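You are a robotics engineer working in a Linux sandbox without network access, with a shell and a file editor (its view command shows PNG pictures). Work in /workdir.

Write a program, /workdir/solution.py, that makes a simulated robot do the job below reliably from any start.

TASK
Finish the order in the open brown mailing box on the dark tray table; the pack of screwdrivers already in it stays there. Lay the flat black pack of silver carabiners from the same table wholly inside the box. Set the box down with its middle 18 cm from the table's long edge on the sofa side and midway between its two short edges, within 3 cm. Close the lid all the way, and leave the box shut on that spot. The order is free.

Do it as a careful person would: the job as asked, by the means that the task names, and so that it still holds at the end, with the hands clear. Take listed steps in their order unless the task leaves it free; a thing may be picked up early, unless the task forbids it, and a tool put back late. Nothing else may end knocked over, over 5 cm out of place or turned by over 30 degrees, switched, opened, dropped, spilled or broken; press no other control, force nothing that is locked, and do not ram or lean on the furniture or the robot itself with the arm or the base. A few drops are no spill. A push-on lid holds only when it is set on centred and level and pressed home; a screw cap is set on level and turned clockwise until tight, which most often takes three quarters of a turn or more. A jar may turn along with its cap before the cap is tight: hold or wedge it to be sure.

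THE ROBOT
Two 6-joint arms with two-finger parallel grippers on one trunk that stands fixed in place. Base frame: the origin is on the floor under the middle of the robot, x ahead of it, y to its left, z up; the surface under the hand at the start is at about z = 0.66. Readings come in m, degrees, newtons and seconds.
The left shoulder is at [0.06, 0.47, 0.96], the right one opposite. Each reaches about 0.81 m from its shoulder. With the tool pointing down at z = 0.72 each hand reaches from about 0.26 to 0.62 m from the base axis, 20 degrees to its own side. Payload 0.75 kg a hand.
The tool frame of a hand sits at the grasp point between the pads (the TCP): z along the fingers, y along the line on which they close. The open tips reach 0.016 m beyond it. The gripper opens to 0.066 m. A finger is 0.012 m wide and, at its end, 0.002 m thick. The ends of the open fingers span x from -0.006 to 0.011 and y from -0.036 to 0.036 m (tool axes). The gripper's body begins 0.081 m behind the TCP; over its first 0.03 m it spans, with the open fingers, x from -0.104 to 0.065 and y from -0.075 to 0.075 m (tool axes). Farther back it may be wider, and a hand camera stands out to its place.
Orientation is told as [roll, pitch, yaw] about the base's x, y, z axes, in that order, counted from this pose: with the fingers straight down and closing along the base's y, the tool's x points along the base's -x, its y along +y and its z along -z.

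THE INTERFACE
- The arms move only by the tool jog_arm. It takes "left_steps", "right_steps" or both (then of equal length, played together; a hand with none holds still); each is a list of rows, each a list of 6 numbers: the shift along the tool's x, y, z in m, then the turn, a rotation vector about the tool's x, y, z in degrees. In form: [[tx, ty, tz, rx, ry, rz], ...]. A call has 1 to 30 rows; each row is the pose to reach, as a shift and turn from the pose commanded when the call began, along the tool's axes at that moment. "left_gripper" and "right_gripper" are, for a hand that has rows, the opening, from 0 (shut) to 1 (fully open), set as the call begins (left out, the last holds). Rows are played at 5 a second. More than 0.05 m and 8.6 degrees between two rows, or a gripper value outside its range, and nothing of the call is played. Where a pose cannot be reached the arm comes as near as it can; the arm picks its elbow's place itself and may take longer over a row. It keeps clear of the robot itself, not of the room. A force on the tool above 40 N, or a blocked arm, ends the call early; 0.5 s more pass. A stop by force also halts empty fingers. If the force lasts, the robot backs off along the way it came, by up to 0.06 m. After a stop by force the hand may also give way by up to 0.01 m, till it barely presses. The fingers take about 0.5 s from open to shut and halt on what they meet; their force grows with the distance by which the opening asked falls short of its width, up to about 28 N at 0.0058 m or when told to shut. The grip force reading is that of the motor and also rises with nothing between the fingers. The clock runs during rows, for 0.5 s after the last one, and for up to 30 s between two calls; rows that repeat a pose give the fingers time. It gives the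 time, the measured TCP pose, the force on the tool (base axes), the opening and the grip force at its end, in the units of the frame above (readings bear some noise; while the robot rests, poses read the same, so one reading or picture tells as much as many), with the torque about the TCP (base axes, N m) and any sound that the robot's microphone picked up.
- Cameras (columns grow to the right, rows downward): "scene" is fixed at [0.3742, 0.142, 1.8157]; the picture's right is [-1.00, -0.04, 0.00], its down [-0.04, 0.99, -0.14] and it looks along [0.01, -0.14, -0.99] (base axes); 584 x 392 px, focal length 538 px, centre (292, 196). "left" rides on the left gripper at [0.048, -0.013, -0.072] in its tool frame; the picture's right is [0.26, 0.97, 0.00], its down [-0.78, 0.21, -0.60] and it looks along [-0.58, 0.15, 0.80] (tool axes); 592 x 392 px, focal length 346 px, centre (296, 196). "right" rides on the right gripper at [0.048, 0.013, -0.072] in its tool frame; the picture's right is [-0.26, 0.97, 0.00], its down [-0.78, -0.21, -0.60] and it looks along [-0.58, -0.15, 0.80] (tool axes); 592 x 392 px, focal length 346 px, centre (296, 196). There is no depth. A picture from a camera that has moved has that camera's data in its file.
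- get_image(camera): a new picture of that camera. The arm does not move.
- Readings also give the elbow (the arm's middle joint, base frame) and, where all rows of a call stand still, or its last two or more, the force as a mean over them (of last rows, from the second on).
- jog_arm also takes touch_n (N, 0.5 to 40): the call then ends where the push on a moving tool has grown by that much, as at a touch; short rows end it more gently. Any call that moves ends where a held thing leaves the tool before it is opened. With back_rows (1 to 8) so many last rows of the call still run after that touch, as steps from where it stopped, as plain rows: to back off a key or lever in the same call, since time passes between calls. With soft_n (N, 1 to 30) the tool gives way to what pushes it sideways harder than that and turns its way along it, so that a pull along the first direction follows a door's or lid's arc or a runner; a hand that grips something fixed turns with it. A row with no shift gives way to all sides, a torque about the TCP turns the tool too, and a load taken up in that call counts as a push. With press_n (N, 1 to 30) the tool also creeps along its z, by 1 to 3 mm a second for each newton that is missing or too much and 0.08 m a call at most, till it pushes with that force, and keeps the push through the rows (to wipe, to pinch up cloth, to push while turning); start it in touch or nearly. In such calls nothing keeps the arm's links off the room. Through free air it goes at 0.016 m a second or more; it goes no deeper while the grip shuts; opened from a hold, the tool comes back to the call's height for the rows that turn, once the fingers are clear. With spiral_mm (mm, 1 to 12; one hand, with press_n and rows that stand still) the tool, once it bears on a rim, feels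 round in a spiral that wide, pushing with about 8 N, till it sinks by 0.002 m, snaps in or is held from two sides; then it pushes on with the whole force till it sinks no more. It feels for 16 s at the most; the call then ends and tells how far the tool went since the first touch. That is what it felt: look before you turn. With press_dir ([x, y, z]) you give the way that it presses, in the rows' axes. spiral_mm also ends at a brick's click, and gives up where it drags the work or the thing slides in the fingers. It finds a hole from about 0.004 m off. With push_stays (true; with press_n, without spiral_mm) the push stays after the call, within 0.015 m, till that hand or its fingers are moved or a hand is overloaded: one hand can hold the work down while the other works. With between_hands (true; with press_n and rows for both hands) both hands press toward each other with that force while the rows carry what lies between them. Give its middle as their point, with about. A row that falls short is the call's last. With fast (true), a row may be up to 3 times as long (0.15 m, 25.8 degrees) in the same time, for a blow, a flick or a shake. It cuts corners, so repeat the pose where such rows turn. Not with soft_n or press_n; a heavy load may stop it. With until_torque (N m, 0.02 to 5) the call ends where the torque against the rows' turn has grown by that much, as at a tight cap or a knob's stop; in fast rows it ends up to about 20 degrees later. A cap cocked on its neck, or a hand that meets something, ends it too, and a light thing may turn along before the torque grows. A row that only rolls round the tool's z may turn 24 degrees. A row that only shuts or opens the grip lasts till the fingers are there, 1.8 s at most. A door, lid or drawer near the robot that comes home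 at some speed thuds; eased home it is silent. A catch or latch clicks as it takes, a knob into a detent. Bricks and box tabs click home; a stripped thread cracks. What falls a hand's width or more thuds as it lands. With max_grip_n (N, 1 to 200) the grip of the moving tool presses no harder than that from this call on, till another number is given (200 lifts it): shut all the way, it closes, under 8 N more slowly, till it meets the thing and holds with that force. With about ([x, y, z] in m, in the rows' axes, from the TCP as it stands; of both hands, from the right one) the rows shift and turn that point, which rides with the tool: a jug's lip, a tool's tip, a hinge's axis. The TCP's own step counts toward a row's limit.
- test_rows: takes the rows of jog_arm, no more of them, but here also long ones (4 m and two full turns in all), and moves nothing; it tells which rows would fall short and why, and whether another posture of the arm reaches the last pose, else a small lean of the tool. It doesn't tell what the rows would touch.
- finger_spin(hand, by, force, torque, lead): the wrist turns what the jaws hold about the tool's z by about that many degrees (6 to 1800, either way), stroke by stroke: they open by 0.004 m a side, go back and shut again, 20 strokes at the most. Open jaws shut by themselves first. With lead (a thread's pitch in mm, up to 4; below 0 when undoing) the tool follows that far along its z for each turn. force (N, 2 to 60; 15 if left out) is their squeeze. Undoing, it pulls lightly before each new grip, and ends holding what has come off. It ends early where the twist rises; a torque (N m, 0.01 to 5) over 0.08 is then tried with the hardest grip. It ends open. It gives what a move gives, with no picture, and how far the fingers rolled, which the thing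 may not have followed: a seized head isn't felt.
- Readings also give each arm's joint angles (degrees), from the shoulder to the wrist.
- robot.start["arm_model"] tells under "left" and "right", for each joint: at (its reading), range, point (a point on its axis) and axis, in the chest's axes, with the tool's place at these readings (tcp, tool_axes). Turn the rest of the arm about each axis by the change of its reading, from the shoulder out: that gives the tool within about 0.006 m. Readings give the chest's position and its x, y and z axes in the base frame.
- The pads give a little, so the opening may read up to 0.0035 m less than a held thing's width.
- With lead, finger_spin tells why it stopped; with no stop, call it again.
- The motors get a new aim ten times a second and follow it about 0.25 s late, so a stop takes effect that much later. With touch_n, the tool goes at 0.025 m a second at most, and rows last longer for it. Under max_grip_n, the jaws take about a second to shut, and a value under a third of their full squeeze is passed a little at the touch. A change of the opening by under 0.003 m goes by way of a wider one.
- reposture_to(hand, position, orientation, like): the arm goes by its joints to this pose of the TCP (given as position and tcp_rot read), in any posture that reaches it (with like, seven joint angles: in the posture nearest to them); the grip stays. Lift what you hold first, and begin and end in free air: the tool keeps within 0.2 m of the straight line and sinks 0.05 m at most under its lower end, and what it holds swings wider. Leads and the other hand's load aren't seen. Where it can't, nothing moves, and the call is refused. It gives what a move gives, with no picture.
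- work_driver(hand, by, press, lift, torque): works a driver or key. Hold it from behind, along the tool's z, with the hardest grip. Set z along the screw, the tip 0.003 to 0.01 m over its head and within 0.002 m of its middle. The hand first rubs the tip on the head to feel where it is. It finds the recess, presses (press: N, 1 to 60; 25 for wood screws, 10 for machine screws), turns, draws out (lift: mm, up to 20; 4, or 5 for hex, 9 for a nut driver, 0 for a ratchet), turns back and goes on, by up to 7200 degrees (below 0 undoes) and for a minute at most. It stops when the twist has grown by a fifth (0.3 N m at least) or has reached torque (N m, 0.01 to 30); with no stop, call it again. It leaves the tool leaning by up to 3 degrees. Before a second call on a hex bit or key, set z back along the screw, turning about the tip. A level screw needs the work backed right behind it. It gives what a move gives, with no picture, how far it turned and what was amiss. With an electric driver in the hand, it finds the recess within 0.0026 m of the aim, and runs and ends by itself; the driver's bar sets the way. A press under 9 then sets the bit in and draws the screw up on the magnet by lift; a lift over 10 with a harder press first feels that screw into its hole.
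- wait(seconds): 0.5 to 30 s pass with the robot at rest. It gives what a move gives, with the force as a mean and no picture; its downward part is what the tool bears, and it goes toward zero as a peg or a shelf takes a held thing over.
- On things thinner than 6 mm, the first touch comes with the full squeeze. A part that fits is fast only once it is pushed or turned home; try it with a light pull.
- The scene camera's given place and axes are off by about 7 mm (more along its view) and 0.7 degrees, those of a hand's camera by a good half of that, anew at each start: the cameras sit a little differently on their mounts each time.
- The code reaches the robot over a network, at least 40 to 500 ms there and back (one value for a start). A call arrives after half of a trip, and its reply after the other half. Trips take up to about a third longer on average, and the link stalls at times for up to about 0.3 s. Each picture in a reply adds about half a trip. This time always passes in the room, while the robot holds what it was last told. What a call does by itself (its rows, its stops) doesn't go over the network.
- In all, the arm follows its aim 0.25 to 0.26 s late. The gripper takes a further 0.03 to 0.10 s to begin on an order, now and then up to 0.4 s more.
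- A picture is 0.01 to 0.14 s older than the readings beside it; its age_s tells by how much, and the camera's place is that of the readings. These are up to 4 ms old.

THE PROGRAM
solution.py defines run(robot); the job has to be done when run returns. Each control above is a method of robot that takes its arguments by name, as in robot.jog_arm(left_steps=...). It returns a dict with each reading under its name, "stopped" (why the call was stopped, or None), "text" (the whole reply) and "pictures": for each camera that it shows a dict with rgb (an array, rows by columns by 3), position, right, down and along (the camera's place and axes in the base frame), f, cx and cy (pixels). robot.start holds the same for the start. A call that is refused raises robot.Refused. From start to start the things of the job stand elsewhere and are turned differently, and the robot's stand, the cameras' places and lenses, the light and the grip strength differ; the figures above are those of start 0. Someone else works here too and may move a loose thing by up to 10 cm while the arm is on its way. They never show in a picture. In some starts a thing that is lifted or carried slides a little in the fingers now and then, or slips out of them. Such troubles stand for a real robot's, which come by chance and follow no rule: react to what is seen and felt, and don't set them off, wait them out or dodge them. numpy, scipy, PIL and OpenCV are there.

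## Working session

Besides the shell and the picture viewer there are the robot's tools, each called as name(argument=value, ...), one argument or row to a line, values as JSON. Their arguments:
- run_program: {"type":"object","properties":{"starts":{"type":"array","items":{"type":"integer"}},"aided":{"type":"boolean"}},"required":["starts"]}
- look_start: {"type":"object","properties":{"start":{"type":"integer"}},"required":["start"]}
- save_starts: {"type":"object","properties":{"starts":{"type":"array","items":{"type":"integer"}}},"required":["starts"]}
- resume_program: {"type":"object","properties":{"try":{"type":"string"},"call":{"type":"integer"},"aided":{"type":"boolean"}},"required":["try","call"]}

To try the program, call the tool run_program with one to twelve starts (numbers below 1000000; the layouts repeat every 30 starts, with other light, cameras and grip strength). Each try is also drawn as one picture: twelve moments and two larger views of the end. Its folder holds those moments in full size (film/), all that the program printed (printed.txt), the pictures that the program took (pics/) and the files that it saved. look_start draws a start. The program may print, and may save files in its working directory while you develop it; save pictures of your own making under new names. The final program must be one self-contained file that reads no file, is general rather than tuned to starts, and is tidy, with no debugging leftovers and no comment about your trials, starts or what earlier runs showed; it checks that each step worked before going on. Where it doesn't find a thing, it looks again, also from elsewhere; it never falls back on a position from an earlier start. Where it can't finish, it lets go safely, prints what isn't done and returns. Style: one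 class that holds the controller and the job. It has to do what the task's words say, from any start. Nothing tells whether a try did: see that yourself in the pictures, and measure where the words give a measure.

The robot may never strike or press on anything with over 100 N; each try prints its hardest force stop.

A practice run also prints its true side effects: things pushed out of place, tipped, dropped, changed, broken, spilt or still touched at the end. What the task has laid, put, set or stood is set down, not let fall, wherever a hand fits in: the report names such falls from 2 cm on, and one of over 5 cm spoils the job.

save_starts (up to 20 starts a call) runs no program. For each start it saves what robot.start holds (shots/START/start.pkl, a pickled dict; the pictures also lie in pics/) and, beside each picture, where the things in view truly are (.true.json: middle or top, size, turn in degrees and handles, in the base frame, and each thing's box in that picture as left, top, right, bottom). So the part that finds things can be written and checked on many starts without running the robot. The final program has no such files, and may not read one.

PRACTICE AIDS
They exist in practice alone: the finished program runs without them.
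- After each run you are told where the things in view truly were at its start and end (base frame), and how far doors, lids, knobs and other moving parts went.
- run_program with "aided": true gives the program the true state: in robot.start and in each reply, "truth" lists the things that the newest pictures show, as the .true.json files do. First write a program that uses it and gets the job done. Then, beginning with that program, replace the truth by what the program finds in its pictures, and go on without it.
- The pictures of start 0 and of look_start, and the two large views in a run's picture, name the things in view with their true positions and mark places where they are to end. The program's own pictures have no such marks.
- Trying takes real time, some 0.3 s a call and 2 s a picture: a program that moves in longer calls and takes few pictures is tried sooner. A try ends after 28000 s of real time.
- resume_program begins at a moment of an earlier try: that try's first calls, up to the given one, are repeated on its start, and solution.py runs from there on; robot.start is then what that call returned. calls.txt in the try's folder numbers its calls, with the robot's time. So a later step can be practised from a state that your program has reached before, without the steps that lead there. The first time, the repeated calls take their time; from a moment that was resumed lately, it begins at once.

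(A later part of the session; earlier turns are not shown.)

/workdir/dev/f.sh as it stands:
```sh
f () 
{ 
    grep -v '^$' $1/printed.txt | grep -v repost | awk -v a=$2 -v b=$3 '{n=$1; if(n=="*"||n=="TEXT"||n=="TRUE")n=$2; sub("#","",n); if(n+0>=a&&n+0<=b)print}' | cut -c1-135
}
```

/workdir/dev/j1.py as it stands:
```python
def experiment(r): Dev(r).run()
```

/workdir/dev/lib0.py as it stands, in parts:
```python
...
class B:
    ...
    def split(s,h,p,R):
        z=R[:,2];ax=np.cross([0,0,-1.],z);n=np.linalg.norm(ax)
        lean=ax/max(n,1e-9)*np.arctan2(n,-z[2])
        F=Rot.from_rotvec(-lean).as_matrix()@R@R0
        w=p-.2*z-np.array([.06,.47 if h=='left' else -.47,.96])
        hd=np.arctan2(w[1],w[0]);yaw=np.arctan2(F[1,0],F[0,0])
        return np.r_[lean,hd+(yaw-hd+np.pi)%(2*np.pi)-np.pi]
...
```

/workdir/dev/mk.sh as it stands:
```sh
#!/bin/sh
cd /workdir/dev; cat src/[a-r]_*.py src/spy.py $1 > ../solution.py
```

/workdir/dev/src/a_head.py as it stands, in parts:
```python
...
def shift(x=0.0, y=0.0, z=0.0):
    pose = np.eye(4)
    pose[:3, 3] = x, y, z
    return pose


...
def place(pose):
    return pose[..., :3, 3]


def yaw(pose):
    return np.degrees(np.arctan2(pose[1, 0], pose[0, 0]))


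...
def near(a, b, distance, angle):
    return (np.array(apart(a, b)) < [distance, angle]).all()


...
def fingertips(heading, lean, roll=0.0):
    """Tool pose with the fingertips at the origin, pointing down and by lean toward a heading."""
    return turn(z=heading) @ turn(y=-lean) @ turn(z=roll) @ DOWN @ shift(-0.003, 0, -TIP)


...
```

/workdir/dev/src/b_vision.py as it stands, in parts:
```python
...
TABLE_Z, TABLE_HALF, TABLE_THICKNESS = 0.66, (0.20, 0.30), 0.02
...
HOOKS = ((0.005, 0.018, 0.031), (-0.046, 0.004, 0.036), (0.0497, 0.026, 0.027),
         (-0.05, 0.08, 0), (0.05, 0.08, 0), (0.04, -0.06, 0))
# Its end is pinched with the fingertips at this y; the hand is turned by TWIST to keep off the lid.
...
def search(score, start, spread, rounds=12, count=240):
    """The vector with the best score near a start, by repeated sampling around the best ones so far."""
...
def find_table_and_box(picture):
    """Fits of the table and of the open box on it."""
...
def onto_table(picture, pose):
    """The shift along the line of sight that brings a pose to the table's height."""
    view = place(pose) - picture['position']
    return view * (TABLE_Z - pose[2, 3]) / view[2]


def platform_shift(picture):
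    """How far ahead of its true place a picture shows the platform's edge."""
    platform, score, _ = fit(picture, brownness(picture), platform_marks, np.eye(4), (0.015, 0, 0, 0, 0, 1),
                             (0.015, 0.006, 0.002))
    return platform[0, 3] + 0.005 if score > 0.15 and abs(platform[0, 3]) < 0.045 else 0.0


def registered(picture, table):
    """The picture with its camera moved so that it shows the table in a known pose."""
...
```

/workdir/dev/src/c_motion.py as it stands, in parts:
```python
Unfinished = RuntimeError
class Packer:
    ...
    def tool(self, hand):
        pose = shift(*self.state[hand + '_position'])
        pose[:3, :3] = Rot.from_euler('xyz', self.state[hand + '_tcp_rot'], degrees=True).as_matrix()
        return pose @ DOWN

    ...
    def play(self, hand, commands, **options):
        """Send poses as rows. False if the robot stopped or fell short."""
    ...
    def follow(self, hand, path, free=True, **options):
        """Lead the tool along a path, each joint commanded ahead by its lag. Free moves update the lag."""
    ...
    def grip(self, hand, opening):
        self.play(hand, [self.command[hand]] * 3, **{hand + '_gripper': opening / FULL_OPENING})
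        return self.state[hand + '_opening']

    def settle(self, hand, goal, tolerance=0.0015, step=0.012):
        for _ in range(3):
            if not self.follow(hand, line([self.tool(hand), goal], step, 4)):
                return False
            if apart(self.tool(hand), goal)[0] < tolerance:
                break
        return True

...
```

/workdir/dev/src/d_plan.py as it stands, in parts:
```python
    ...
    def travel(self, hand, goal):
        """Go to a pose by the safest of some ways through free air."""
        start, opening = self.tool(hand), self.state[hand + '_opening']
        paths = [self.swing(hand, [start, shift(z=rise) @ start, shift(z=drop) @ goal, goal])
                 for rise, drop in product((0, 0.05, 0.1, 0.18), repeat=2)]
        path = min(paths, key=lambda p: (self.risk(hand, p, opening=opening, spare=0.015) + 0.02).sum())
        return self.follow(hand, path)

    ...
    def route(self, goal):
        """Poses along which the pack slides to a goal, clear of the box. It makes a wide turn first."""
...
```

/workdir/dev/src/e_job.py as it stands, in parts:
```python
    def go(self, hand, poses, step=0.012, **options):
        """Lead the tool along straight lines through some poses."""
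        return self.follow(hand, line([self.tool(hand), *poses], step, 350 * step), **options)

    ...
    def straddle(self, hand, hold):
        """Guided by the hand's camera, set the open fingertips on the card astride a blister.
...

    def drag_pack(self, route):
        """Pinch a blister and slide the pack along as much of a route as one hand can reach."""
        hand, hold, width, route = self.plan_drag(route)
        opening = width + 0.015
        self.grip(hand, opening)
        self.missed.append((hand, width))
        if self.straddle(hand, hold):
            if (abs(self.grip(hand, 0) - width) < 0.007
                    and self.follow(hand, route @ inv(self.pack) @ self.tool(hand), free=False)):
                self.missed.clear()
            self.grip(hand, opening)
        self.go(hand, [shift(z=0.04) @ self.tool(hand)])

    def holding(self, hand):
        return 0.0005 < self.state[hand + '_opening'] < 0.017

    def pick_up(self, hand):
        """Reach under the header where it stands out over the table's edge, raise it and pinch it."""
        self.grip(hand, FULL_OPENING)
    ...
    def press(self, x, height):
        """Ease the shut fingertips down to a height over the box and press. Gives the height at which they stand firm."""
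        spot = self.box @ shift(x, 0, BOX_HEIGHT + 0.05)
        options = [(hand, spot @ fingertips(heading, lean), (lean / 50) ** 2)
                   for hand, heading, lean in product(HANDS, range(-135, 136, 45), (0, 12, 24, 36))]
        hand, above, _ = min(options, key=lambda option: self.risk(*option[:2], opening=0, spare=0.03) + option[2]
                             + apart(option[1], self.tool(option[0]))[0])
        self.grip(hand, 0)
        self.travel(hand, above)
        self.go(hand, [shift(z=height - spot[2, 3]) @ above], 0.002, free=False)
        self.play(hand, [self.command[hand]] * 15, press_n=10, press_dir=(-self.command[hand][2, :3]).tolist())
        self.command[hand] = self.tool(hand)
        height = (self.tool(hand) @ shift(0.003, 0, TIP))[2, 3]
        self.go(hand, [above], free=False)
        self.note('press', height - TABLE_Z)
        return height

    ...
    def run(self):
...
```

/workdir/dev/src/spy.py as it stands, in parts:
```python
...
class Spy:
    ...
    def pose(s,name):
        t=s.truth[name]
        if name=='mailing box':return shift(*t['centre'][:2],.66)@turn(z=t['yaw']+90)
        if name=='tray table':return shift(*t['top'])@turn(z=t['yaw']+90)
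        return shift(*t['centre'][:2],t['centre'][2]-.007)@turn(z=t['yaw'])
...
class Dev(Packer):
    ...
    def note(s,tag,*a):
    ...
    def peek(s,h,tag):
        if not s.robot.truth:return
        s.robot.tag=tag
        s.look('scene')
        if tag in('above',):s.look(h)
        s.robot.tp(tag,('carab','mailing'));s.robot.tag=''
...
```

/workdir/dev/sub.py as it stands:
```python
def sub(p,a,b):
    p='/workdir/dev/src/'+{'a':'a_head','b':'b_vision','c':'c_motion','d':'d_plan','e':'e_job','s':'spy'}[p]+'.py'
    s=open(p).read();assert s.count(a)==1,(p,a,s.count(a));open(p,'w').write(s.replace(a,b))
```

```bash
cd /workdir/dev; python3 s.py 027; cd ../runs; grep -h putback 027_*/printed.txt; grep -B3 -A3 TEXT 027_start37/printed.txt | cut -c1-200
```

```text
31 drag9:r1 o2 lay26:r o20 a a drag49:r1 o4 lay66:r o20 a a pa(-2. 61. 31. y180 t 11 8. 68.) <<Stopped: test over. Not done: close the lid; set the bo>> | b0.68 p0.62 s0.39
33 drag9:l1 o15 lay25:l o14 a a drag48:l1 o15 lay63:l o14 a pa(-5. -60. 32. y0 t 0 32. 45.) <<Stopped: test over. Not done: close the lid; set the bo>> | b0.67 p0.52 s0.46
37 drag9:r1 o14 lay27:r o26 a a drag50:r1 o16 !59FORCE drag65:r2 o23 lay82:r o27 a a pa(-2. 58. 31. y180 t 11 9. 68.) <<Stopped: test over. Not done: close the lid; set the bo>> | b0.70 p0.54 s0.37
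41 drag9:l2 o10 lay24:l Yl-120 lay35:l Xl+20 lay46:l o9 a a !71reach !72reach !74reach !75reach drag81:l1 o10 lay97:l o8 a pa(3. -25. 32. y177 t 0 32. 45.) <<Stopped: test over. Not done: close the lid; set the bo>> | b0.49 p0.50 s0.51
44 drag9:r1 drag23:r3 o9 !34reach drag40:r3 o14 lay58:r o19 a drag79:r1 o14 lay96:r o19 a pa(0. 59. 31. y178 t 11 8. 68.) <<Stopped: test over. Not done: close the lid; set the bo>> | b0.86 p0.52 s0.18
47 drag9:r1 drag23:r3 o5 lay39:r o9 a drag60:r1 o6 lay78:r o9 a pa(-1. 60. 31. y179 t 11 8. 68.) <<Stopped: test over. Not done: close the lid; set the bo>> | b0.83 p0.34 s0.18
TRUE 47 putback pack in box [-222. -201.    0.] y-171 t 0 [ 0. 13.] box [0.496 0.016] 0 lid 100.0
TRUE 46 putback pack in box [-258.  205.    0.] y-14 t 0 [ 0. 13.] box [0.53 0.03] 0 lid 100.0
TRUE 48 putback pack in box [-228. -246.    0.] y-167 t 0 [ 0. 13.] box [ 0.514 -0.033] 0 lid 100.0
TRUE 79 putback pack in box [-211.  -12.    0.] y158 t 0 [ 0. 13.] box [0.433 0.33 ] 42 lid 100.0
TRUE 77 putback pack in box [-178. -148.    0.] y178 t 0 [ 0. 13.] box [ 0.491 -0.067] 2 lid 100.0
TRUE 58 putback pack in box [-219. -169.    0.] y-168 t 0 [ 0. 13.] box [0.505 0.037] 0 lid 100.0
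  #57 t158 right to [ 0.287 -0.307  0.689] err mm [-1.4 -1.1 -0.5] 0.3 deg F [3.8, 1.5, 3.0] op 0.0459 
* 57 offset [-0.0059  0.014  -0.0046] 
  #58 t160 right to [ 0.287 -0.307  0.675] err mm [-0.9 -0.9  5.5] 0.5 deg F [-11.5, -5.4, 35.9] op 0.047 
  TEXT 59 ['stopped in row 1 (right hand): the force on the tool passed its limit at 42 N (the readings are from after the stop); the commanded pose is now the measured one']
  #61 t165 right to [ 0.289 -0.307  0.72 ] err mm [ 0.6 -0.3  2.1] 0.4 deg F [6.8, 6.3, -12.5] op 0.0456 
  #62 t170 right to [ 0.24 -0.5   1.1 ] err mm [-3.  -2.1 -3.1] 0.5 deg F [4.1, 1.7, -6.2] op 0.0456 
  repost 171.4 None [0.2374, -0.5006, 1.0968] [0.2, 0.3, 0.0]
```

```bash
cd /workdir/runs; for d in 02[3-7]_*; do grep -A1 'offset' $d/printed.txt | grep -v 'op 0.06[56]' | grep '#' | sed "s/^/$d/"; done | python3 -c "
import sys,re
R=[]
for l in sys.stdin:
    m=re.search(r'to \[(.*?)\] err mm \[(.*?)\].*F \[(.*?)\]',l);z=float(m[1].split()[2]);e=float(m[2].split()[2]);f=float(m[3].split(',')[2]);R.append((f,e,z,l.split()[0],l.split()[3]))
R.sort();print(len(R));print([r[0] for r in R])
for r in R[-14:]:print(r)
"
```

```text
60
[-11.5, -10.7, -10.4, -10.1, -9.6, -9.3, -6.2, 8.5, 8.6, 9.0, 9.3, 10.4, 10.5, 10.5, 10.6, 10.9, 11.1, 11.3, 11.3, 11.4, 11.5, 11.8, 12.1, 12.1, 12.2, 12.7, 13.0, 13.2, 13.2, 13.4, 13.5, 13.5, 13.6, 13.9, 13.9, 14.0, 14.1, 14.3, 14.4, 15.2, 15.4, 15.6, 16.0, 16.7, 16.9, 17.2, 17.3, 17.6, 18.1, 18.2, 18.3, 18.4, 18.6, 20.3, 21.0, 22.1, 25.4, 26.6, 29.6, 35.9]
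(17.3, 3.6, 0.675, '027_start37', 'right')
(17.6, 3.3, 0.677, '025_start11', 'left')
(18.1, 2.9, 0.676, '026_start34', 'left')
(18.2, 9.1, 0.671, '023_start8', 'left')
(18.3, 12.6, 0.67, '023_start2', 'left')
(18.4, 11.6, 0.673, '023_start3', 'left')
(18.6, 10.0, 0.666, '023_start10', 'left')
(20.3, 2.7, 0.677, '027_start44', 'right')
(21.0, 9.9, 0.668, '023_start4', 'left')
(22.1, 2.6, 0.676, '027_start33', 'left')
(25.4, 3.7, 0.676, '027_start44', 'right')
(26.6, 10.1, 0.671, '023_start7', 'right')
(29.6, 9.0, 0.67, '023_start5', 'right')
(35.9, 5.5, 0.675, '027_start37', 'right')
```

```bash
cd /workdir/dev; cat > j4.py <<'EOF'
class Alt(Dev):
    n=0
    def plan_drag(s,route):
        global HOOKS
        s.n+=1
        if s.n>2:
            s.peek('scene','after');raise Unfinished('test over')
        s.peek('scene','before')
        HOOKS=[h for h in HOOKS if h[2]==0]
        return super().plan_drag(route)
    def find_table(s,p):
        if p['camera']=='scene':return False
        r=super().find_table(p)
        if r:print('TABLE',p['camera'],((place(s.table)-place(s.robot.pose('tray table')))*1000).round(),yaw(inv(s.table)@s.robot.pose('tray table')),((place(s.box)-place(s.robot.pose('mailing box')))*1000).round())
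        return r
def experiment(r): Alt(r).run()
EOF
./mk.sh j4.py
```

```text
(no output)
```

run_program(
  starts=[31,33,37,41,40],
  aided=true,
)

```text
start 31: the program ran to its end; ended at 109 s after 49 calls; force stops 1, the hardest at 40 N; side effects: none; picture: runs/028_start31/film.png
truly, at the start (base frame, m): carabiner pack middle [0.299, -0.149, 0.667], turned -177.0 degrees; mailing box middle [0.496, 0.016, 0.704], turned -90.0 degrees; tray table top [0.407, 0.0, 0.66], turned -90.0 degrees; mailing box lid middle [0.606, 0.016, 0.855], turned to 100.0 degrees (shut 0.0, open 100.0); screwdriver pack middle [0.494, 0.016, 0.678], turned 0.0 degrees
truly, at the end (base frame, m): carabiner pack middle [0.3, -0.114, 0.667], turned -170.0 degrees; mailing box middle [0.496, 0.016, 0.704], turned -90.0 degrees; tray table top [0.407, 0.0, 0.66], turned -90.0 degrees; mailing box lid middle [0.606, 0.016, 0.855], turned to 100.0 degrees (shut 0.0, open 100.0)
truly, parts that move: mailing box lid turns from 0 (shut) to 100 (open) degrees: 100 at the start, 100 to 100 on the way, 100 at the end

start 33: the program ran to its end; ended at 97 s after 49 calls; force stops 0; side effects: none; picture: runs/028_start33/film.png
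truly, at the start (base frame, m): carabiner pack middle [0.295, -0.072, 0.667], turned -14.0 degrees; mailing box middle [0.53, 0.03, 0.704], turned -90.0 degrees; tray table top [0.407, 0.05, 0.66], turned -90.0 degrees; mailing box lid middle [0.64, 0.03, 0.855], turned to 100.0 degrees (shut 0.0, open 100.0); screwdriver pack middle [0.528, 0.03, 0.678], turned 0.0 degrees
truly, at the end (base frame, m): carabiner pack middle [0.298, -0.028, 0.667], turned -5.0 degrees; mailing box middle [0.53, 0.03, 0.704], turned -90.0 degrees; tray table top [0.407, 0.05, 0.66], turned -90.0 degrees; mailing box lid middle [0.64, 0.03, 0.855], turned to 100.0 degrees (shut 0.0, open 100.0)
truly, parts that move: mailing box lid turns from 0 (shut) to 100 (open) degrees: 100 at the start, 100 to 100 on the way, 100 at the end

start 37: the program ran to its end; ended at 100 s after 43 calls; force stops 1, the hardest at 40 N; side effects: none; picture: runs/028_start37/film.png
truly, at the start (base frame, m): carabiner pack middle [0.288, -0.07, 0.667], turned 167.0 degrees; mailing box middle [0.514, -0.033, 0.704], turned -90.0 degrees; tray table top [0.407, -0.05, 0.66], turned -90.0 degrees; mailing box lid middle [0.624, -0.033, 0.855], turned to 100.0 degrees (shut 0.0, open 100.0); screwdriver pack middle [0.512, -0.033, 0.678], turned 0.0 degrees
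truly, at the end (base frame, m): carabiner pack middle [0.293, -0.071, 0.667], turned 167.0 degrees; mailing box middle [0.514, -0.033, 0.704], turned -90.0 degrees; tray table top [0.407, -0.05, 0.66], turned -90.0 degrees; mailing box lid middle [0.624, -0.033, 0.855], turned to 100.0 degrees (shut 0.0, open 100.0)
truly, parts that move: mailing box lid turns from 0 (shut) to 100 (open) degrees: 100 at the start, 100 to 100 on the way, 100 at the end

start 41: the program ran to its end; ended at 58 s after 24 calls; force stops 0; side effects: none; picture: runs/028_start41/film.png
truly, at the start (base frame, m): carabiner pack middle [0.276, 0.165, 0.667], turned -132.0 degrees; mailing box middle [0.325, 0.407, 0.704], turned -45.0 degrees; tray table top [0.252, 0.323, 0.66], turned -45.0 degrees; mailing box lid middle [0.403, 0.485, 0.855], turned to 100.0 degrees (shut 0.0, open 100.0); tape measure card middle [0.548, -0.689, 0.806], turned -45.0 degrees; tape measure middle [0.514, -0.722, 0.822], turned -45.0 degrees; tape measure middle [0.656, -0.581, 0.822], turned -45.0 degrees; tape measure card middle [0.689, -0.548, 0.806], turned -45.0 degrees; screwdriver pack middle [0.324, 0.406, 0.678], turned 45.0 degrees
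truly, at the end (base frame, m): carabiner pack middle [0.276, 0.165, 0.667], turned -132.0 degrees; mailing box middle [0.325, 0.407, 0.704], turned -45.0 degrees; tray table top [0.252, 0.323, 0.66], turned -45.0 degrees; mailing box lid middle [0.403, 0.485, 0.855], turned to 100.0 degrees (shut 0.0, open 100.0); blue-cord bungee jar middle [0.375, -0.862, 0.907], turned -45.0 degrees; strapped blue-cord bungee bundle middle [0.375, -0.862, 0.894], turned 43.0 degrees; tape measure middle [0.514, -0.722, 0.822], turned -45.0 degrees
truly, parts that move: mailing box lid turns from 0 (shut) to 100 (open) degrees: 100 at the start, 100 to 100 on the way, 100 at the end

start 40: the program ran to its end; ended at 52 s after 23 calls; force stops 0; side effects: none; picture: runs/028_start40/film.png
truly, at the start (base frame, m): carabiner pack middle [0.301, -0.056, 0.667], turned -9.0 degrees; mailing box middle [0.506, 0.035, 0.704], turned -90.0 degrees; tray table top [0.407, 0.05, 0.66], turned -90.0 degrees; mailing box lid middle [0.616, 0.035, 0.855], turned to 100.0 degrees (shut 0.0, open 100.0); screwdriver pack middle [0.504, 0.035, 0.678], turned 0.0 degrees
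truly, at the end (base frame, m): carabiner pack middle [0.301, -0.056, 0.667], turned -9.0 degrees; mailing box middle [0.506, 0.035, 0.704], turned -90.0 degrees; tray table top [0.407, 0.05, 0.66], turned -90.0 degrees; mailing box lid middle [0.616, 0.035, 0.855], turned to 100.0 degrees (shut 0.0, open 100.0)
truly, parts that move: mailing box lid turns from 0 (shut) to 100 (open) degrees: 100 at the start, 100 to 100 on the way, 100 at the end
```

```bash
cd /workdir/runs; . ../dev/f.sh; for d in 028_*; do echo == $d; grep -h 'TABLE\|table\|TRUE\|drag\|Stopped\|TEXT\|offset' $d/printed.txt | cut -c1-130; done; f 028_start33 14 30;  f 028_start37 22 42
```

```text
== 028_start31
* 11 table [0.396 -0.009 0.657 y-5 t0] 0.751 0.693 
TABLE right [-12. -10.   0.] 5.191178402889207 [  3. -22.   0.]
TRUE 14 before pack in box [-197. -165.    0.] y-177 t 0 [ 0. 13.] box [0.496 0.016] 0 lid 100.0
* 14 drag 17.162 right [-0.050 0.085 0.015 y90 t150] 6 95 
* 21 offset [0.011  0.0067 0.0019] 
  TEXT 25 ['stopped in row 1 (right hand): the force on the tool passed its limit at 40 N (the readings are from after the stop); 
TRUE 31 before pack in box [-187. -147.    0.] y-172 t 0 [ 0. 13.] box [0.496 0.016] 0 lid 100.0
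* 31 drag 19.823 right [-0.050 0.085 0.015 y90 t150] 6 92 
* 39 offset [0.01   0.0083 0.0024] 
TRUE 49 after pack in box [-196. -130.    0.] y-170 t 0 [ 0. 13.] box [0.496 0.016] 0 lid 100.0
Stopped: test over. Not done: lay the carabiners in the box; close the lid; set the box on its spot; clear the hands.
== 028_start33
* 11 table [0.366 0.055 0.649 y-1 t0] 0.722 0.707 
TABLE right [-44.   1.   0.] 0.8204412409497662 [-38.  -3.   0.]
TRUE 14 before pack in box [-235. -102.    0.] y-14 t 0 [ 0. 13.] box [0.53 0.03] 0 lid 100.0
* 14 drag 8.762 left [0.050 0.080 0.016 y90 t170] 6 37 
* 22 offset [ 0.0046 -0.0151 -0.0007] 
TRUE 32 before pack in box [-229.  -58.    0.] y-6 t 0 [ 0. 13.] box [0.53 0.03] 0 lid 100.0
* 32 drag 8.598 left [0.050 0.080 0.016 y90 t170] 6 33 
* 39 offset [ 0.0053 -0.0142  0.0001] 
TRUE 49 after pack in box [-232.  -58.    0.] y-5 t 0 [ 0. 13.] box [0.53 0.03] 0 lid 100.0
Stopped: test over. Not done: lay the carabiners in the box; close the lid; set the box on its spot; clear the hands.
== 028_start37
* 11 table [0.394 -0.056 0.645 y1 t0] 0.696 0.663 
TABLE right [-18.  -9.   0.] -0.7221647855275647 [-12.  -8.   0.]
TRUE 14 before pack in box [-226.  -37.    0.] y167 t 0 [ 0. 13.] box [ 0.514 -0.033] 0 lid 100.0
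* 14 drag 8.484 right [-0.050 0.080 0.016 y-90 t170] 6 23 
TRUE 27 before pack in box [-226.  -37.    0.] y167 t 0 [ 0. 13.] box [ 0.514 -0.033] 0 lid 100.0
* 27 drag 10.484 right [-0.050 0.080 0.016 y-90 t170] 6 23 
* 33 offset [-0.0049  0.008  -0.0133] 
  TEXT 34 ['stopped in row 6 (right hand): the force on the tool passed its limit at 40 N (the readings are from after the stop); 
TRUE 43 after pack in box [-221.  -38.    0.] y167 t 0 [ 0. 13.] box [ 0.514 -0.033] 0 lid 100.0
Stopped: test over. Not done: lay the carabiners in the box; close the lid; set the box on its spot; clear the hands.
== 028_start40
* 11 table [0.428 0.042 0.681 y-1 t0] 0.804 0.356 
* 14 table [0.406 0.072 0.632 y-6 t0] 0.949 0.586 
TABLE left [-11.  27.   0.] 5.807888150691132 [-235.  175.    0.]
Stopped: the box is out of reach. Not done: lay the carabiners in the box; close the lid; set the box on its spot; clear the hands
== 028_start41
* 11 table [0.588 -0.603 0.654 y-18 t0] 0.497 0.756 
TABLE right [ 332. -922.    0.] 62.5625918585002 [  78. -962.    0.]
Stopped: the pack was not found. Not done: lay the carabiners in the box; close the lid; set the box on its spot; clear the hands.
TRUE 14 before pack in box [-235. -102.    0.] y-14 t 0 [ 0. 13.] box [0.53 0.03] 0 lid 100.0
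* 14 drag 8.762 left [0.050 0.080 0.016 y90 t170] 6 37 
  #16 t33 left to [0.374 0.073 0.764] err mm [-3.4  1.9 -4.5] 0.7 deg F [4.1, -3.5, 5.7] op 0.015 
* 17 sight [0.298 -0.079 0.665 y-13 t3] 0.551 0.230 left ERR [ 2. -1. -3.] yaw 1.4
  #18 t40 left to [ 0.366 -0.01   0.712] err mm [-0.4  2.  -2.2] 0.7 deg F [-12.4, 17.9, 6.3] op 0.015 
  #19 t41 left to [ 0.366 -0.01   0.712] err mm [-0.4  0.2 -2.3] 0.3 deg F [13.5, -16.3, -7.4] op 0.015 
  #20 t42 left to [ 0.366 -0.01   0.712] err mm [-0.5  0.5 -2.4] 0.3 deg F [12.1, -16.4, -8.4] op 0.015 
* 21 sight [0.295 -0.077 0.664 y-12 t3] 0.618 0.212 left ERR [-1. -1. -1.] yaw 1.7
  #22 t44 left to [ 0.362 -0.008  0.693] err mm [-0.5 -0.3  0.5] 0.4 deg F [1.8, -0.5, 4.2] op 0.015 
* 22 offset [ 0.0046 -0.0151 -0.0007] 
  #23 t46 left to [ 0.361 -0.009  0.679] err mm [ 1.6 -3.3  3.7] 0.6 deg F [-3.5, 7.1, 10.1] op 0.0151 
  #25 t49 left to [0.357 0.047 0.678] err mm [ 0.8 -2.1  3.9] 0.7 deg F [10.7, -15.8, -6.4] op 0.0 
  #27 t52 left to [0.359 0.046 0.722] err mm [ 0.7  2.3 -4. ] 0.7 deg F [11.6, -12.7, -10.7] op 0.015 
  #28 t58 left to [0.24 0.5  1.1 ] err mm [-1.3 -2.  -0.2] 0.3 deg F [9.6, -0.3, 4.3] op 0.015 
* 30 box [0.523 0.040 0.660 y-1 t0] 0.720 1.000 ERR [-7. 10.  0.] yaw -0.7
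  #22 t50 right to [ 0.317 -0.169  0.747] err mm [-0.8 -0.5 -0.1] 0.2 deg F [8.6, 9.7, -9.1] op 0.0154 
  #23 t56 right to [ 0.24 -0.5   1.1 ] err mm [-3.3  1.4  0.7] 0.4 deg F [9.9, 0.2, 5.1] op 0.0154 
* 25 box [0.513 -0.050 0.660 y0 t0] 0.694 1.000 ERR [ -1. -17.   0.] yaw 0.0
* 26 pack [0.287 -0.090 0.660 y167 t0] 0.601 1.000 ERR [ -1. -20.   0.] yaw -0.5
* 26 step right [-0.110 -0.257 0.000 y-168 t0] [-0.102 -0.030 0.000 y166 t0] 0.066 
TRUE 27 before pack in box [-226.  -37.    0.] y167 t 0 [ 0. 13.] box [ 0.514 -0.033] 0 lid 100.0
* 27 drag 10.484 right [-0.050 0.080 0.016 y-90 t170] 6 23 
  #29 t70 right to [ 0.333 -0.113  0.764] err mm [0.8 0.8 1.8] 0.5 deg F [-7.8, -10.2, 5.3] op 0.0154 
* 30 sight [0.285 -0.078 0.660 y168 t2] 0.616 0.393 right ERR [ -2. -11.  -1.] yaw 0.8
  #31 t74 right to [ 0.317 -0.169  0.708] err mm [-0.8  0.8  1.1] 0.4 deg F [1.2, 3.5, 4.5] op 0.0154 
* 32 sight [0.282 -0.081 0.657 y167 t7] 0.559 0.202 right ERR [ -8. -18. -12.] yaw 0.1
  #33 t77 right to [ 0.312 -0.174  0.68 ] err mm [ 0.3  0.3 -0.3] 0.1 deg F [1.2, 3.8, 4.8] op 0.0154 
* 33 offset [-0.0049  0.008  -0.0133] 
  TEXT 34 ['stopped in row 6 (right hand): the force on the tool passed its limit at 40 N (the readings are from after the stop); the c
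  #34 t79 right to [ 0.312 -0.173  0.666] err mm [ 3.   2.5 13.2] 0.8 deg F [-1.6, -1.2, 2.6] op 0.0157 STOP
  #36 t83 right to [ 0.323 -0.225  0.675] err mm [4.8 5.7 7.1] 1.0 deg F [8.3, 9.6, -11.8] op 0.0 
  #38 t88 right to [ 0.327 -0.219  0.722] err mm [4.9 4.3 7.5] 1.2 deg F [8.4, 7.3, -11.5] op 0.0151 
  #39 t93 right to [ 0.24 -0.5   1.1 ] err mm [-1.2 -2.4  0.5] 1.1 deg F [3.9, 2.5, -6.1] op 0.0151 
* 41 box [0.513 -0.050 0.660 y0 t0] 0.696 1.000 ERR [ -1. -17.   0.] yaw 0.0
* 42 pack [0.292 -0.092 0.660 y167 t0] 0.605 1.000 ERR [ -1. -21.   0.] yaw -0.0
* 42 step right [-0.110 -0.257 0.000 y-168 t0] [-0.098 -0.031 0.000 y166 t0] 0.071 
```

```bash
cd /workdir/dev; cat > /tmp/ed.py <<'EOF'
import sys; sys.path.insert(0,'/workdir/dev')
from sub import sub
sub('d','''route[:count] if width else shift(z=-0.004) @ route[:min(count, 6)]))''','''route[:count if width else min(count, 8)]))''')
sub('e','''        self.missed.append((hand, width))
''','''        self.missed.append((hand, width))
        pressure = {} if width else {'press_n': 5}
''')
sub('e','''@ self.tool(hand), free=False)):
                self.missed''','''@ self.tool(hand), free=False, **pressure)):
                self.missed''')
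sub('e','''        table, box = find_table_and_box(picture)
        self.note('table', table[0], table[1], box[1])
        if min(table[1], box[1]) < 0.45:
            return False
        error = onto_table(picture, table[0])
        if picture['camera'] == 'scene':
            error[0] -= platform_shift(dict(picture, position=picture['position'] + error, hidden=False))
            self.mount['scene'] = error
        self.table = shift(*error) @ table[0]
        self.box = shift(*error[:2], TABLE_Z - box[0][2, 3]) @ box[0]
        return True
''','''        """Find the table and the box with the scene camera. A weak match counts once a hand's camera confirms it."""
        table, box = find_table_and_box(picture)
        self.note('table', table[0], table[1], box[1])
        if picture['camera'] != 'scene':
            return table[1] > 0.45 and near(table[0], self.table, 0.06, 8)
        error = onto_table(picture, table[0])
        error[0] -= platform_shift(dict(picture, position=picture['position'] + error, hidden=False))
        self.mount['scene'] = self.mount['scene'] + error
        self.table = shift(*error) @ table[0]
        self.box = shift(*error[:2], TABLE_Z - box[0][2, 3]) @ box[0]
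        return min(table[1], box[1]) > 0.45
''')
sub('e','''yield picture if self.table is None else registered(picture, self.table)''','''yield registered(picture, self.table)''')
EOF
python3 /tmp/ed.py; python3 - <<'EOF'
s=open('j4.py').read()
s=s.replace("""        if p['camera']=='scene':return False
        r=super().find_table(p)
""","""        r=super().find_table(p) and p['camera']!='scene'
""")
open('j4.py','w').write(s)
EOF
./mk.sh j4.py
```

```text
(no output)
```

run_program(
  starts=[33,37,41,40],
  aided=true,
)

```text
start 33: the program ran to its end; ended at 100 s after 47 calls; force stops 0; side effects: none; picture: runs/029_start33/film.png
truly, at the start (base frame, m): carabiner pack middle [0.295, -0.072, 0.667], turned -14.0 degrees; mailing box middle [0.53, 0.03, 0.704], turned -90.0 degrees; tray table top [0.407, 0.05, 0.66], turned -90.0 degrees; mailing box lid middle [0.64, 0.03, 0.855], turned to 100.0 degrees (shut 0.0, open 100.0); screwdriver pack middle [0.528, 0.03, 0.678], turned 0.0 degrees
truly, at the end (base frame, m): carabiner pack middle [0.306, -0.032, 0.667], turned -8.0 degrees; mailing box middle [0.53, 0.03, 0.704], turned -90.0 degrees; tray table top [0.407, 0.05, 0.66], turned -90.0 degrees; mailing box lid middle [0.64, 0.03, 0.855], turned to 100.0 degrees (shut 0.0, open 100.0)
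truly, parts that move: mailing box lid turns from 0 (shut) to 100 (open) degrees: 100 at the start, 100 to 100 on the way, 100 at the end

start 37: the program ran to its end; ended at 102 s after 32 calls; force stops 0; side effects: none; picture: runs/029_start37/film.png
truly, at the start (base frame, m): carabiner pack middle [0.288, -0.07, 0.667], turned 167.0 degrees; mailing box middle [0.514, -0.033, 0.704], turned -90.0 degrees; tray table top [0.407, -0.05, 0.66], turned -90.0 degrees; mailing box lid middle [0.624, -0.033, 0.855], turned to 100.0 degrees (shut 0.0, open 100.0); screwdriver pack middle [0.512, -0.033, 0.678], turned 0.0 degrees
truly, at the end (base frame, m): carabiner pack middle [0.288, -0.07, 0.667], turned 167.0 degrees; mailing box middle [0.514, -0.033, 0.704], turned -90.0 degrees; tray table top [0.407, -0.05, 0.66], turned -90.0 degrees; mailing box lid middle [0.624, -0.033, 0.855], turned to 100.0 degrees (shut 0.0, open 100.0)
truly, parts that move: mailing box lid turns from 0 (shut) to 100 (open) degrees: 100 at the start, 100 to 100 on the way, 100 at the end

start 41: the program ran to its end; ended at 94 s after 39 calls; force stops 0; side effects: none; picture: runs/029_start41/film.png
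truly, at the start (base frame, m): carabiner pack middle [0.276, 0.165, 0.667], turned -132.0 degrees; mailing box middle [0.325, 0.407, 0.704], turned -45.0 degrees; tray table top [0.252, 0.323, 0.66], turned -45.0 degrees; mailing box lid middle [0.403, 0.485, 0.855], turned to 100.0 degrees (shut 0.0, open 100.0); tape measure card middle [0.548, -0.689, 0.806], turned -45.0 degrees; tape measure middle [0.514, -0.722, 0.822], turned -45.0 degrees; tape measure middle [0.656, -0.581, 0.822], turned -45.0 degrees; tape measure card middle [0.689, -0.548, 0.806], turned -45.0 degrees; screwdriver pack middle [0.324, 0.406, 0.678], turned 45.0 degrees
truly, at the end (base frame, m): carabiner pack middle [0.276, 0.165, 0.667], turned -132.0 degrees; mailing box middle [0.325, 0.407, 0.704], turned -45.0 degrees; tray table top [0.252, 0.323, 0.66], turned -45.0 degrees; mailing box lid middle [0.403, 0.485, 0.855], turned to 100.0 degrees (shut 0.0, open 100.0); blue-cord bungee jar middle [0.375, -0.862, 0.907], turned -45.0 degrees; strapped blue-cord bungee bundle middle [0.375, -0.862, 0.894], turned 43.0 degrees; tape measure middle [0.514, -0.722, 0.822], turned -45.0 degrees
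truly, parts that move: mailing box lid turns from 0 (shut) to 100 (open) degrees: 100 at the start, 100 to 100 on the way, 100 at the end

start 40: the program ran to its end; ended at 84 s after 37 calls; force stops 0; side effects: none; picture: runs/029_start40/film.png
truly, at the start (base frame, m): carabiner pack middle [0.301, -0.056, 0.667], turned -9.0 degrees; mailing box middle [0.506, 0.035, 0.704], turned -90.0 degrees; tray table top [0.407, 0.05, 0.66], turned -90.0 degrees; mailing box lid middle [0.616, 0.035, 0.855], turned to 100.0 degrees (shut 0.0, open 100.0); screwdriver pack middle [0.504, 0.035, 0.678], turned 0.0 degrees
truly, at the end (base frame, m): carabiner pack middle [0.301, -0.056, 0.667], turned -9.0 degrees; mailing box middle [0.506, 0.035, 0.704], turned -90.0 degrees; tray table top [0.407, 0.05, 0.66], turned -90.0 degrees; mailing box lid middle [0.616, 0.035, 0.855], turned to 100.0 degrees (shut 0.0, open 100.0)
truly, parts that move: mailing box lid turns from 0 (shut) to 100 (open) degrees: 100 at the start, 100 to 100 on the way, 100 at the end
```

```bash
cd /workdir/runs; for d in 029_*; do echo == $d; grep -h 'TABLE\|table\|TRUE\|drag\|TEXT\|offset' $d/printed.txt | cut -c1-150; done
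```

```text
== 029_start33
* 7 table [0.395 0.061 0.654 y-1 t0] 0.549 0.815 
* 8 table [0.403 0.062 0.660 y-1 t0] 0.549 0.813 
* 11 table [0.402 0.062 0.659 y-0 t0] 0.720 0.692 
TABLE right [-4. 12.  0.] 0.6138861102488302 [ 2. 11.  0.]
TRUE 14 before pack in box [-235. -102.    0.] y-14 t 0 [ 0. 13.] box [0.53 0.03] 0 lid 100.0
* 14 drag 8.784 left [0.050 0.080 0.016 y90 t170] 8 38 
* 23 offset [-0.0035 -0.0138  0.0003] 
TRUE 33 before pack in box [-224.  -62.    0.] y-8 t 0 [ 0. 13.] box [0.53 0.03] 0 lid 100.0
* 33 drag 8.528 left [0.050 0.083 0.016 y-90 t180] 8 34 
TRUE 47 after pack in box [-224.  -62.    0.] y-8 t 0 [ 0. 13.] box [0.53 0.03] 0 lid 100.0
== 029_start37
* 7 table [0.400 -0.071 0.660 y0 t0] 0.591 0.877 
* 8 table [0.406 -0.071 0.660 y0 t0] 0.589 0.876 
* 11 table [0.407 -0.071 0.660 y0 t0] 0.696 0.372 
TABLE right [ -0. -21.   0.] -0.15760646216734572 [  5. -19.   0.]
TRUE 14 before pack in box [-226.  -37.    0.] y167 t 0 [ 0. 13.] box [ 0.514 -0.033] 0 lid 100.0
* 14 drag 8.466 right [-0.050 0.077 0.016 y90 t180] 8 24 
TRUE 23 before pack in box [-226.  -37.    0.] y167 t 0 [ 0. 13.] box [ 0.514 -0.033] 0 lid 100.0
* 23 drag 10.466 right [-0.050 0.077 0.016 y90 t180] 8 24 
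TRUE 32 after pack in box [-226.  -37.    0.] y167 t 0 [ 0. 13.] box [ 0.514 -0.033] 0 lid 100.0
== 029_start40
* 7 table [0.411 0.046 0.680 y-2 t0] 0.461 0.824 
* 8 table [0.408 0.043 0.660 y-2 t0] 0.463 0.829 
* 11 table [0.408 0.043 0.660 y-2 t0] 0.741 0.688 
TABLE right [ 1. -7.  0.] 2.1180198373281964 [  2. -10.   0.]
TRUE 14 before pack in box [-205.  -91.    0.] y-9 t 0 [ 0. 13.] box [0.506 0.035] 0 lid 100.0
* 14 drag 9.368 left [-0.050 0.080 0.016 y90 t170] 8 37 
TRUE 23 before pack in box [-205.  -91.    0.] y-9 t 0 [ 0. 13.] box [0.506 0.035] 0 lid 100.0
* 23 drag 11.364 left [-0.050 0.080 0.016 y90 t170] 8 37 
TRUE 37 after pack in box [-205.  -91.    0.] y-9 t 0 [ 0. 13.] box [0.506 0.035] 0 lid 100.0
== 029_start41
* 7 table [0.259 0.316 0.676 y46 t0] 0.553 0.747 
* 8 table [0.247 0.320 0.661 y46 t0] 0.570 0.757 
* 11 table [0.430 -0.503 0.684 y-15 t0] 0.317 0.765 
* 14 table [0.246 0.320 0.660 y46 t0] 0.823 0.252 
TABLE left [-6. -3.  0.] -0.7898179531368718 [-10.  -0.   0.]
TRUE 17 before pack in box [-206. -136.    0.] y-177 t 0 [ 0. 13.] box [0.325 0.407] 45 lid 100.0
* 17 drag 8.808 left [-0.050 0.080 0.016 y-90 t170] 8 22 
TRUE 28 before pack in box [-206. -136.    0.] y-177 t 0 [ 0. 13.] box [0.325 0.407] 45 lid 100.0
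* 28 drag 10.814 left [-0.050 0.080 0.016 y-90 t170] 8 22 
TRUE 39 after pack in box [-206. -136.    0.] y-177 t 0 [ 0. 13.] box [0.325 0.407] 45 lid 100.0
```

```bash
cd /workdir/runs; for d in 029_*; do echo == $d; grep -h 'sight\|drag' $d/printed.txt | cut -c1-150; done; grep -h '^\* [0-9]* table' 02[3-7]*/printed.txt | awk '{print $(NF-1)}' | sort -n | tr '\n' ' '
```

```text
== 029_start33
* 14 drag 8.784 left [0.050 0.080 0.016 y90 t170] 8 38 
* 17 sight [0.298 -0.079 0.666 y-12 t3] 0.543 0.208 left ERR [ 1. -1. -2.] yaw 1.7
* 20 sight [0.295 -0.077 0.664 y-12 t2] 0.609 0.219 left ERR [-1. -0.  0.] yaw 1.9
* 33 drag 8.528 left [0.050 0.083 0.016 y-90 t180] 8 34 
* 37 sight [0.303 -0.037 0.661 y-6 t3] 0.710 0.410 left ERR [-1.  2. -1.] yaw 1.8
* 41 sight [0.306 -0.033 0.659 y-5 t4] 0.712 0.182 left ERR [-2.  4. -8.] yaw 2.7
== 029_start37
* 14 drag 8.466 right [-0.050 0.077 0.016 y90 t180] 8 24 
* 17 sight [0.280 -0.057 0.647 y161 t12] 0.414 0.179 right ERR [-47.  -7. -26.] yaw -5.8
* 23 drag 10.466 right [-0.050 0.077 0.016 y90 t180] 8 24 
* 26 sight [0.282 -0.061 0.651 y161 t11] 0.438 0.183 right ERR [-44.  -8. -19.] yaw -5.7
== 029_start40
* 14 drag 9.368 left [-0.050 0.080 0.016 y90 t170] 8 37 
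* 17 sight [0.299 -0.063 0.639 y-16 t7] 0.504 0.179 left ERR [ 18.  14. -40.] yaw -6.8
* 23 drag 11.364 left [-0.050 0.080 0.016 y90 t170] 8 37 
* 26 sight [0.288 -0.043 0.644 y-15 t6] 0.548 0.223 left ERR [-3.  4. -3.] yaw -6.4
* 30 sight [0.298 -0.053 0.650 y-16 t2] 0.619 0.184 left ERR [  6.   8. -12.] yaw -6.8
== 029_start41
* 17 drag 8.808 left [-0.050 0.080 0.016 y-90 t170] 8 22 
* 20 sight [0.280 0.173 0.661 y-130 t3] 0.719 0.233 left ERR [ 8.  6. -1.] yaw 2.0
* 22 sight [0.289 0.165 0.640 y-127 t6] 0.707 0.111 left ERR [ 13.   2. -19.] yaw 4.9
* 28 drag 10.814 left [-0.050 0.080 0.016 y-90 t170] 8 22 
* 31 sight [0.280 0.172 0.660 y-130 t3] 0.736 0.233 left ERR [ 7.  7. -1.] yaw 2.4
* 33 sight [0.289 0.166 0.642 y-128 t5] 0.669 0.112 left ERR [ 15.   1. -20.] yaw 4.4
0.461 0.504 0.532 0.535 0.537 0.544 0.544 0.549 0.549 0.553 0.554 0.554 0.555 0.556 0.556 0.559 0.566 0.569 0.570 0.572 0.576 0.576 0.582 0.582 0.584 0.589 0.591 0.591 0.625 0.631 0.632 0.632 0.645 0.645 0.657 0.663 
```

```bash
cd /workdir/dev; cat > /tmp/ed.py <<'EOF'
import sys; sys.path.insert(0,'/workdir/dev')
from sub import sub
s=open('src/e_job.py').read()
a=s.index('    def drag_pack');b=s.index('    def holding')
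s=s[:a]+'''    def drag_pack(self, route):
        """Slide the pack along as much of a route as one hand can reach, by a blister or under the fingertips."""
        hand, hold, width, route = self.plan_drag(route)
        self.missed.append((hand, width))
        opening = width + 0.015 if width else 0
        self.grip(hand, opening)
        if not width:
            if self.travel(hand, shift(z=0.022) @ self.pack @ hold):
                self.bear_down(hand, 5)
                self.follow(hand, route @ inv(self.pack) @ self.tool(hand), free=False, press_n=5)
        elif self.straddle(hand, hold):
            pinched = abs(self.grip(hand, 0) - width) < 0.007
            if pinched and self.follow(hand, route @ inv(self.pack) @ self.tool(hand), free=False):
                self.missed.clear()
            self.grip(hand, opening)
        self.go(hand, [shift(z=0.04) @ self.tool(hand)], free=bool(width))

'''+s[b:]
open('src/e_job.py','w').write(s)
sub('e','''        self.play(hand, [self.command[hand]] * 15, press_n=10, press_dir=(-self.command[hand][2, :3]).tolist())
        self.command[hand] = self.tool(hand)
''','''        self.bear_down(hand, 10)
''')
sub('c','''    def settle(''','''    def bear_down(self, hand, force):
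        self.play(hand, [self.command[hand]] * 15, press_n=force, press_dir=(-self.command[hand][2, :3]).tolist())
        self.command[hand] = self.tool(hand)

    def settle(''')
sub('b','''(-0.05, 0.08, 0), (0.05, 0.08, 0), (0.04, -0.06, 0))''','''*[(x, y, 0) for x in (-0.05, 0.05) for y in (-0.075, 0.075)])''')
EOF
python3 /tmp/ed.py; sed -i "s/ and p\['camera'\]!='scene'//" j4.py; ./mk.sh j4.py
```

```text
(no output)
```

run_program(
  starts=[33,37,41,40],
  aided=true,
)

```text
start 33: the program ran to its end; ended at 76 s after 32 calls; force stops 0; side effects: none; picture: runs/030_start33/film.png
truly, at the start (base frame, m): carabiner pack middle [0.295, -0.072, 0.667], turned -14.0 degrees; mailing box middle [0.53, 0.03, 0.704], turned -90.0 degrees; tray table top [0.407, 0.05, 0.66], turned -90.0 degrees; mailing box lid middle [0.64, 0.03, 0.855], turned to 100.0 degrees (shut 0.0, open 100.0); screwdriver pack middle [0.528, 0.03, 0.678], turned 0.0 degrees
truly, at the end (base frame, m): carabiner pack middle [0.326, 0.021, 0.667], turned -8.0 degrees; mailing box middle [0.53, 0.03, 0.704], turned -90.0 degrees; tray table top [0.407, 0.05, 0.66], turned -90.0 degrees; mailing box lid middle [0.64, 0.03, 0.855], turned to 100.0 degrees (shut 0.0, open 100.0)
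truly, parts that move: mailing box lid turns from 0 (shut) to 100 (open) degrees: 100 at the start, 100 to 100 on the way, 100 at the end

start 37: the program ran to its end; ended at 90 s after 30 calls; force stops 0; side effects: none; picture: runs/030_start37/film.png
truly, at the start (base frame, m): carabiner pack middle [0.288, -0.07, 0.667], turned 167.0 degrees; mailing box middle [0.514, -0.033, 0.704], turned -90.0 degrees; tray table top [0.407, -0.05, 0.66], turned -90.0 degrees; mailing box lid middle [0.624, -0.033, 0.855], turned to 100.0 degrees (shut 0.0, open 100.0); screwdriver pack middle [0.512, -0.033, 0.678], turned 0.0 degrees
truly, at the end (base frame, m): carabiner pack middle [0.32, -0.103, 0.667], turned 171.0 degrees; mailing box middle [0.514, -0.033, 0.704], turned -90.0 degrees; tray table top [0.407, -0.05, 0.66], turned -90.0 degrees; mailing box lid middle [0.624, -0.033, 0.855], turned to 100.0 degrees (shut 0.0, open 100.0)
truly, parts that move: mailing box lid turns from 0 (shut) to 100 (open) degrees: 100 at the start, 100 to 100 on the way, 100 at the end

start 41: the program ran to its end; ended at 83 s after 32 calls; force stops 0; side effects: none; picture: runs/030_start41/film.png
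truly, at the start (base frame, m): carabiner pack middle [0.276, 0.165, 0.667], turned -132.0 degrees; mailing box middle [0.325, 0.407, 0.704], turned -45.0 degrees; tray table top [0.252, 0.323, 0.66], turned -45.0 degrees; mailing box lid middle [0.403, 0.485, 0.855], turned to 100.0 degrees (shut 0.0, open 100.0); tape measure card middle [0.548, -0.689, 0.806], turned -45.0 degrees; tape measure middle [0.514, -0.722, 0.822], turned -45.0 degrees; tape measure middle [0.656, -0.581, 0.822], turned -45.0 degrees; tape measure card middle [0.689, -0.548, 0.806], turned -45.0 degrees; screwdriver pack middle [0.324, 0.406, 0.678], turned 45.0 degrees
truly, at the end (base frame, m): carabiner pack middle [0.272, 0.134, 0.667], turned -139.0 degrees; mailing box middle [0.325, 0.407, 0.704], turned -45.0 degrees; tray table top [0.252, 0.323, 0.66], turned -45.0 degrees; mailing box lid middle [0.403, 0.485, 0.855], turned to 100.0 degrees (shut 0.0, open 100.0); blue-cord bungee jar middle [0.375, -0.862, 0.907], turned -45.0 degrees; strapped blue-cord bungee bundle middle [0.375, -0.862, 0.894], turned 43.0 degrees
truly, parts that move: mailing box lid turns from 0 (shut) to 100 (open) degrees: 100 at the start, 100 to 100 on the way, 100 at the end

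start 40: the program ran to its end; ended at 84 s after 31 calls; force stops 0; side effects: none; picture: runs/030_start40/film.png
truly, at the start (base frame, m): carabiner pack middle [0.301, -0.056, 0.667], turned -9.0 degrees; mailing box middle [0.506, 0.035, 0.704], turned -90.0 degrees; tray table top [0.407, 0.05, 0.66], turned -90.0 degrees; mailing box lid middle [0.616, 0.035, 0.855], turned to 100.0 degrees (shut 0.0, open 100.0); screwdriver pack middle [0.504, 0.035, 0.678], turned 0.0 degrees
truly, at the end (base frame, m): carabiner pack middle [0.319, 0.091, 0.667], turned -12.0 degrees; mailing box middle [0.51, 0.035, 0.704], turned -91.0 degrees; tray table top [0.407, 0.05, 0.66], turned -90.0 degrees; mailing box lid middle [0.62, 0.033, 0.855], turned to 100.0 degrees (shut 0.0, open 100.0)
truly, parts that move: mailing box lid turns from 0 (shut) to 100 (open) degrees: 100 at the start, 100 to 100 on the way, 100 at the end
```

```bash
cd /workdir/runs; for d in 030_*; do echo == $d; grep -h 'TRUE\|drag\|TEXT\|offset' $d/printed.txt | cut -c1-150; done
```

```text
== 030_start33
TRUE 10 before pack in box [-235. -102.    0.] y-14 t 0 [ 0. 13.] box [0.53 0.03] 0 lid 100.0
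* 10 drag 8.796 left [0.050 0.075 0.016 y90 t170] 8 38 
TRUE 21 before pack in box [-217.  -59.    0.] y-10 t 0 [ 0. 13.] box [0.53 0.03] 0 lid 100.0
* 21 drag 10.602 left [0.050 0.078 0.016 y-90 t180] 8 34 
TRUE 32 after pack in box [-204.   -9.    0.] y-8 t 0 [ 0. 13.] box [0.53 0.03] 0 lid 100.0
== 030_start37
TRUE 10 before pack in box [-226.  -37.    0.] y167 t 0 [ 0. 13.] box [ 0.514 -0.033] 0 lid 100.0
* 10 drag 8.466 right [-0.050 0.072 0.016 y90 t180] 8 24 
TRUE 20 before pack in box [-205.  -16.    0.] y166 t 0 [ 0. 13.] box [ 0.514 -0.033] 0 lid 100.0
* 20 drag 10.500 right [-0.050 0.078 0.016 y-90 t180] 8 27 
TRUE 30 after pack in box [-194.  -70.    0.] y171 t 0 [ 0. 13.] box [ 0.514 -0.033] 0 lid 100.0
== 030_start40
TRUE 10 before pack in box [-205.  -91.    0.] y-9 t 0 [ 0. 13.] box [0.506 0.035] 0 lid 100.0
* 10 drag 9.515 left [-0.050 0.075 0.016 y90 t170] 8 37 
TRUE 21 before pack in box [-191.    9.    0.] y-10 t 0 [ 0. 13.] box [0.508 0.035] -1 lid 100.0
* 21 drag 11.112 left [-0.050 0.075 0.016 y90 t170] 8 28 
TRUE 31 after pack in box [-192.   53.    0.] y-11 t 0 [ 0. 13.] box [0.51  0.035] -1 lid 100.0
== 030_start41
TRUE 10 before pack in box [-206. -136.    0.] y-177 t 0 [ 0. 13.] box [0.325 0.407] 45 lid 100.0
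* 10 drag 8.995 left [-0.050 0.075 0.016 y-90 t170] 8 22 
TRUE 20 before pack in box [-228. -146.    0.] y175 t 0 [ 0. 13.] box [0.325 0.407] 45 lid 100.0
* 20 drag 10.248 right [0.050 0.078 0.016 y90 t160] 8 10 
TRUE 32 after pack in box [-231. -156.    0.] y176 t 0 [ 0. 13.] box [0.325 0.407] 45 lid 100.0
```

```bash
cd /workdir/dev; ./mk.sh j1.py
```

```text
(no output)
```

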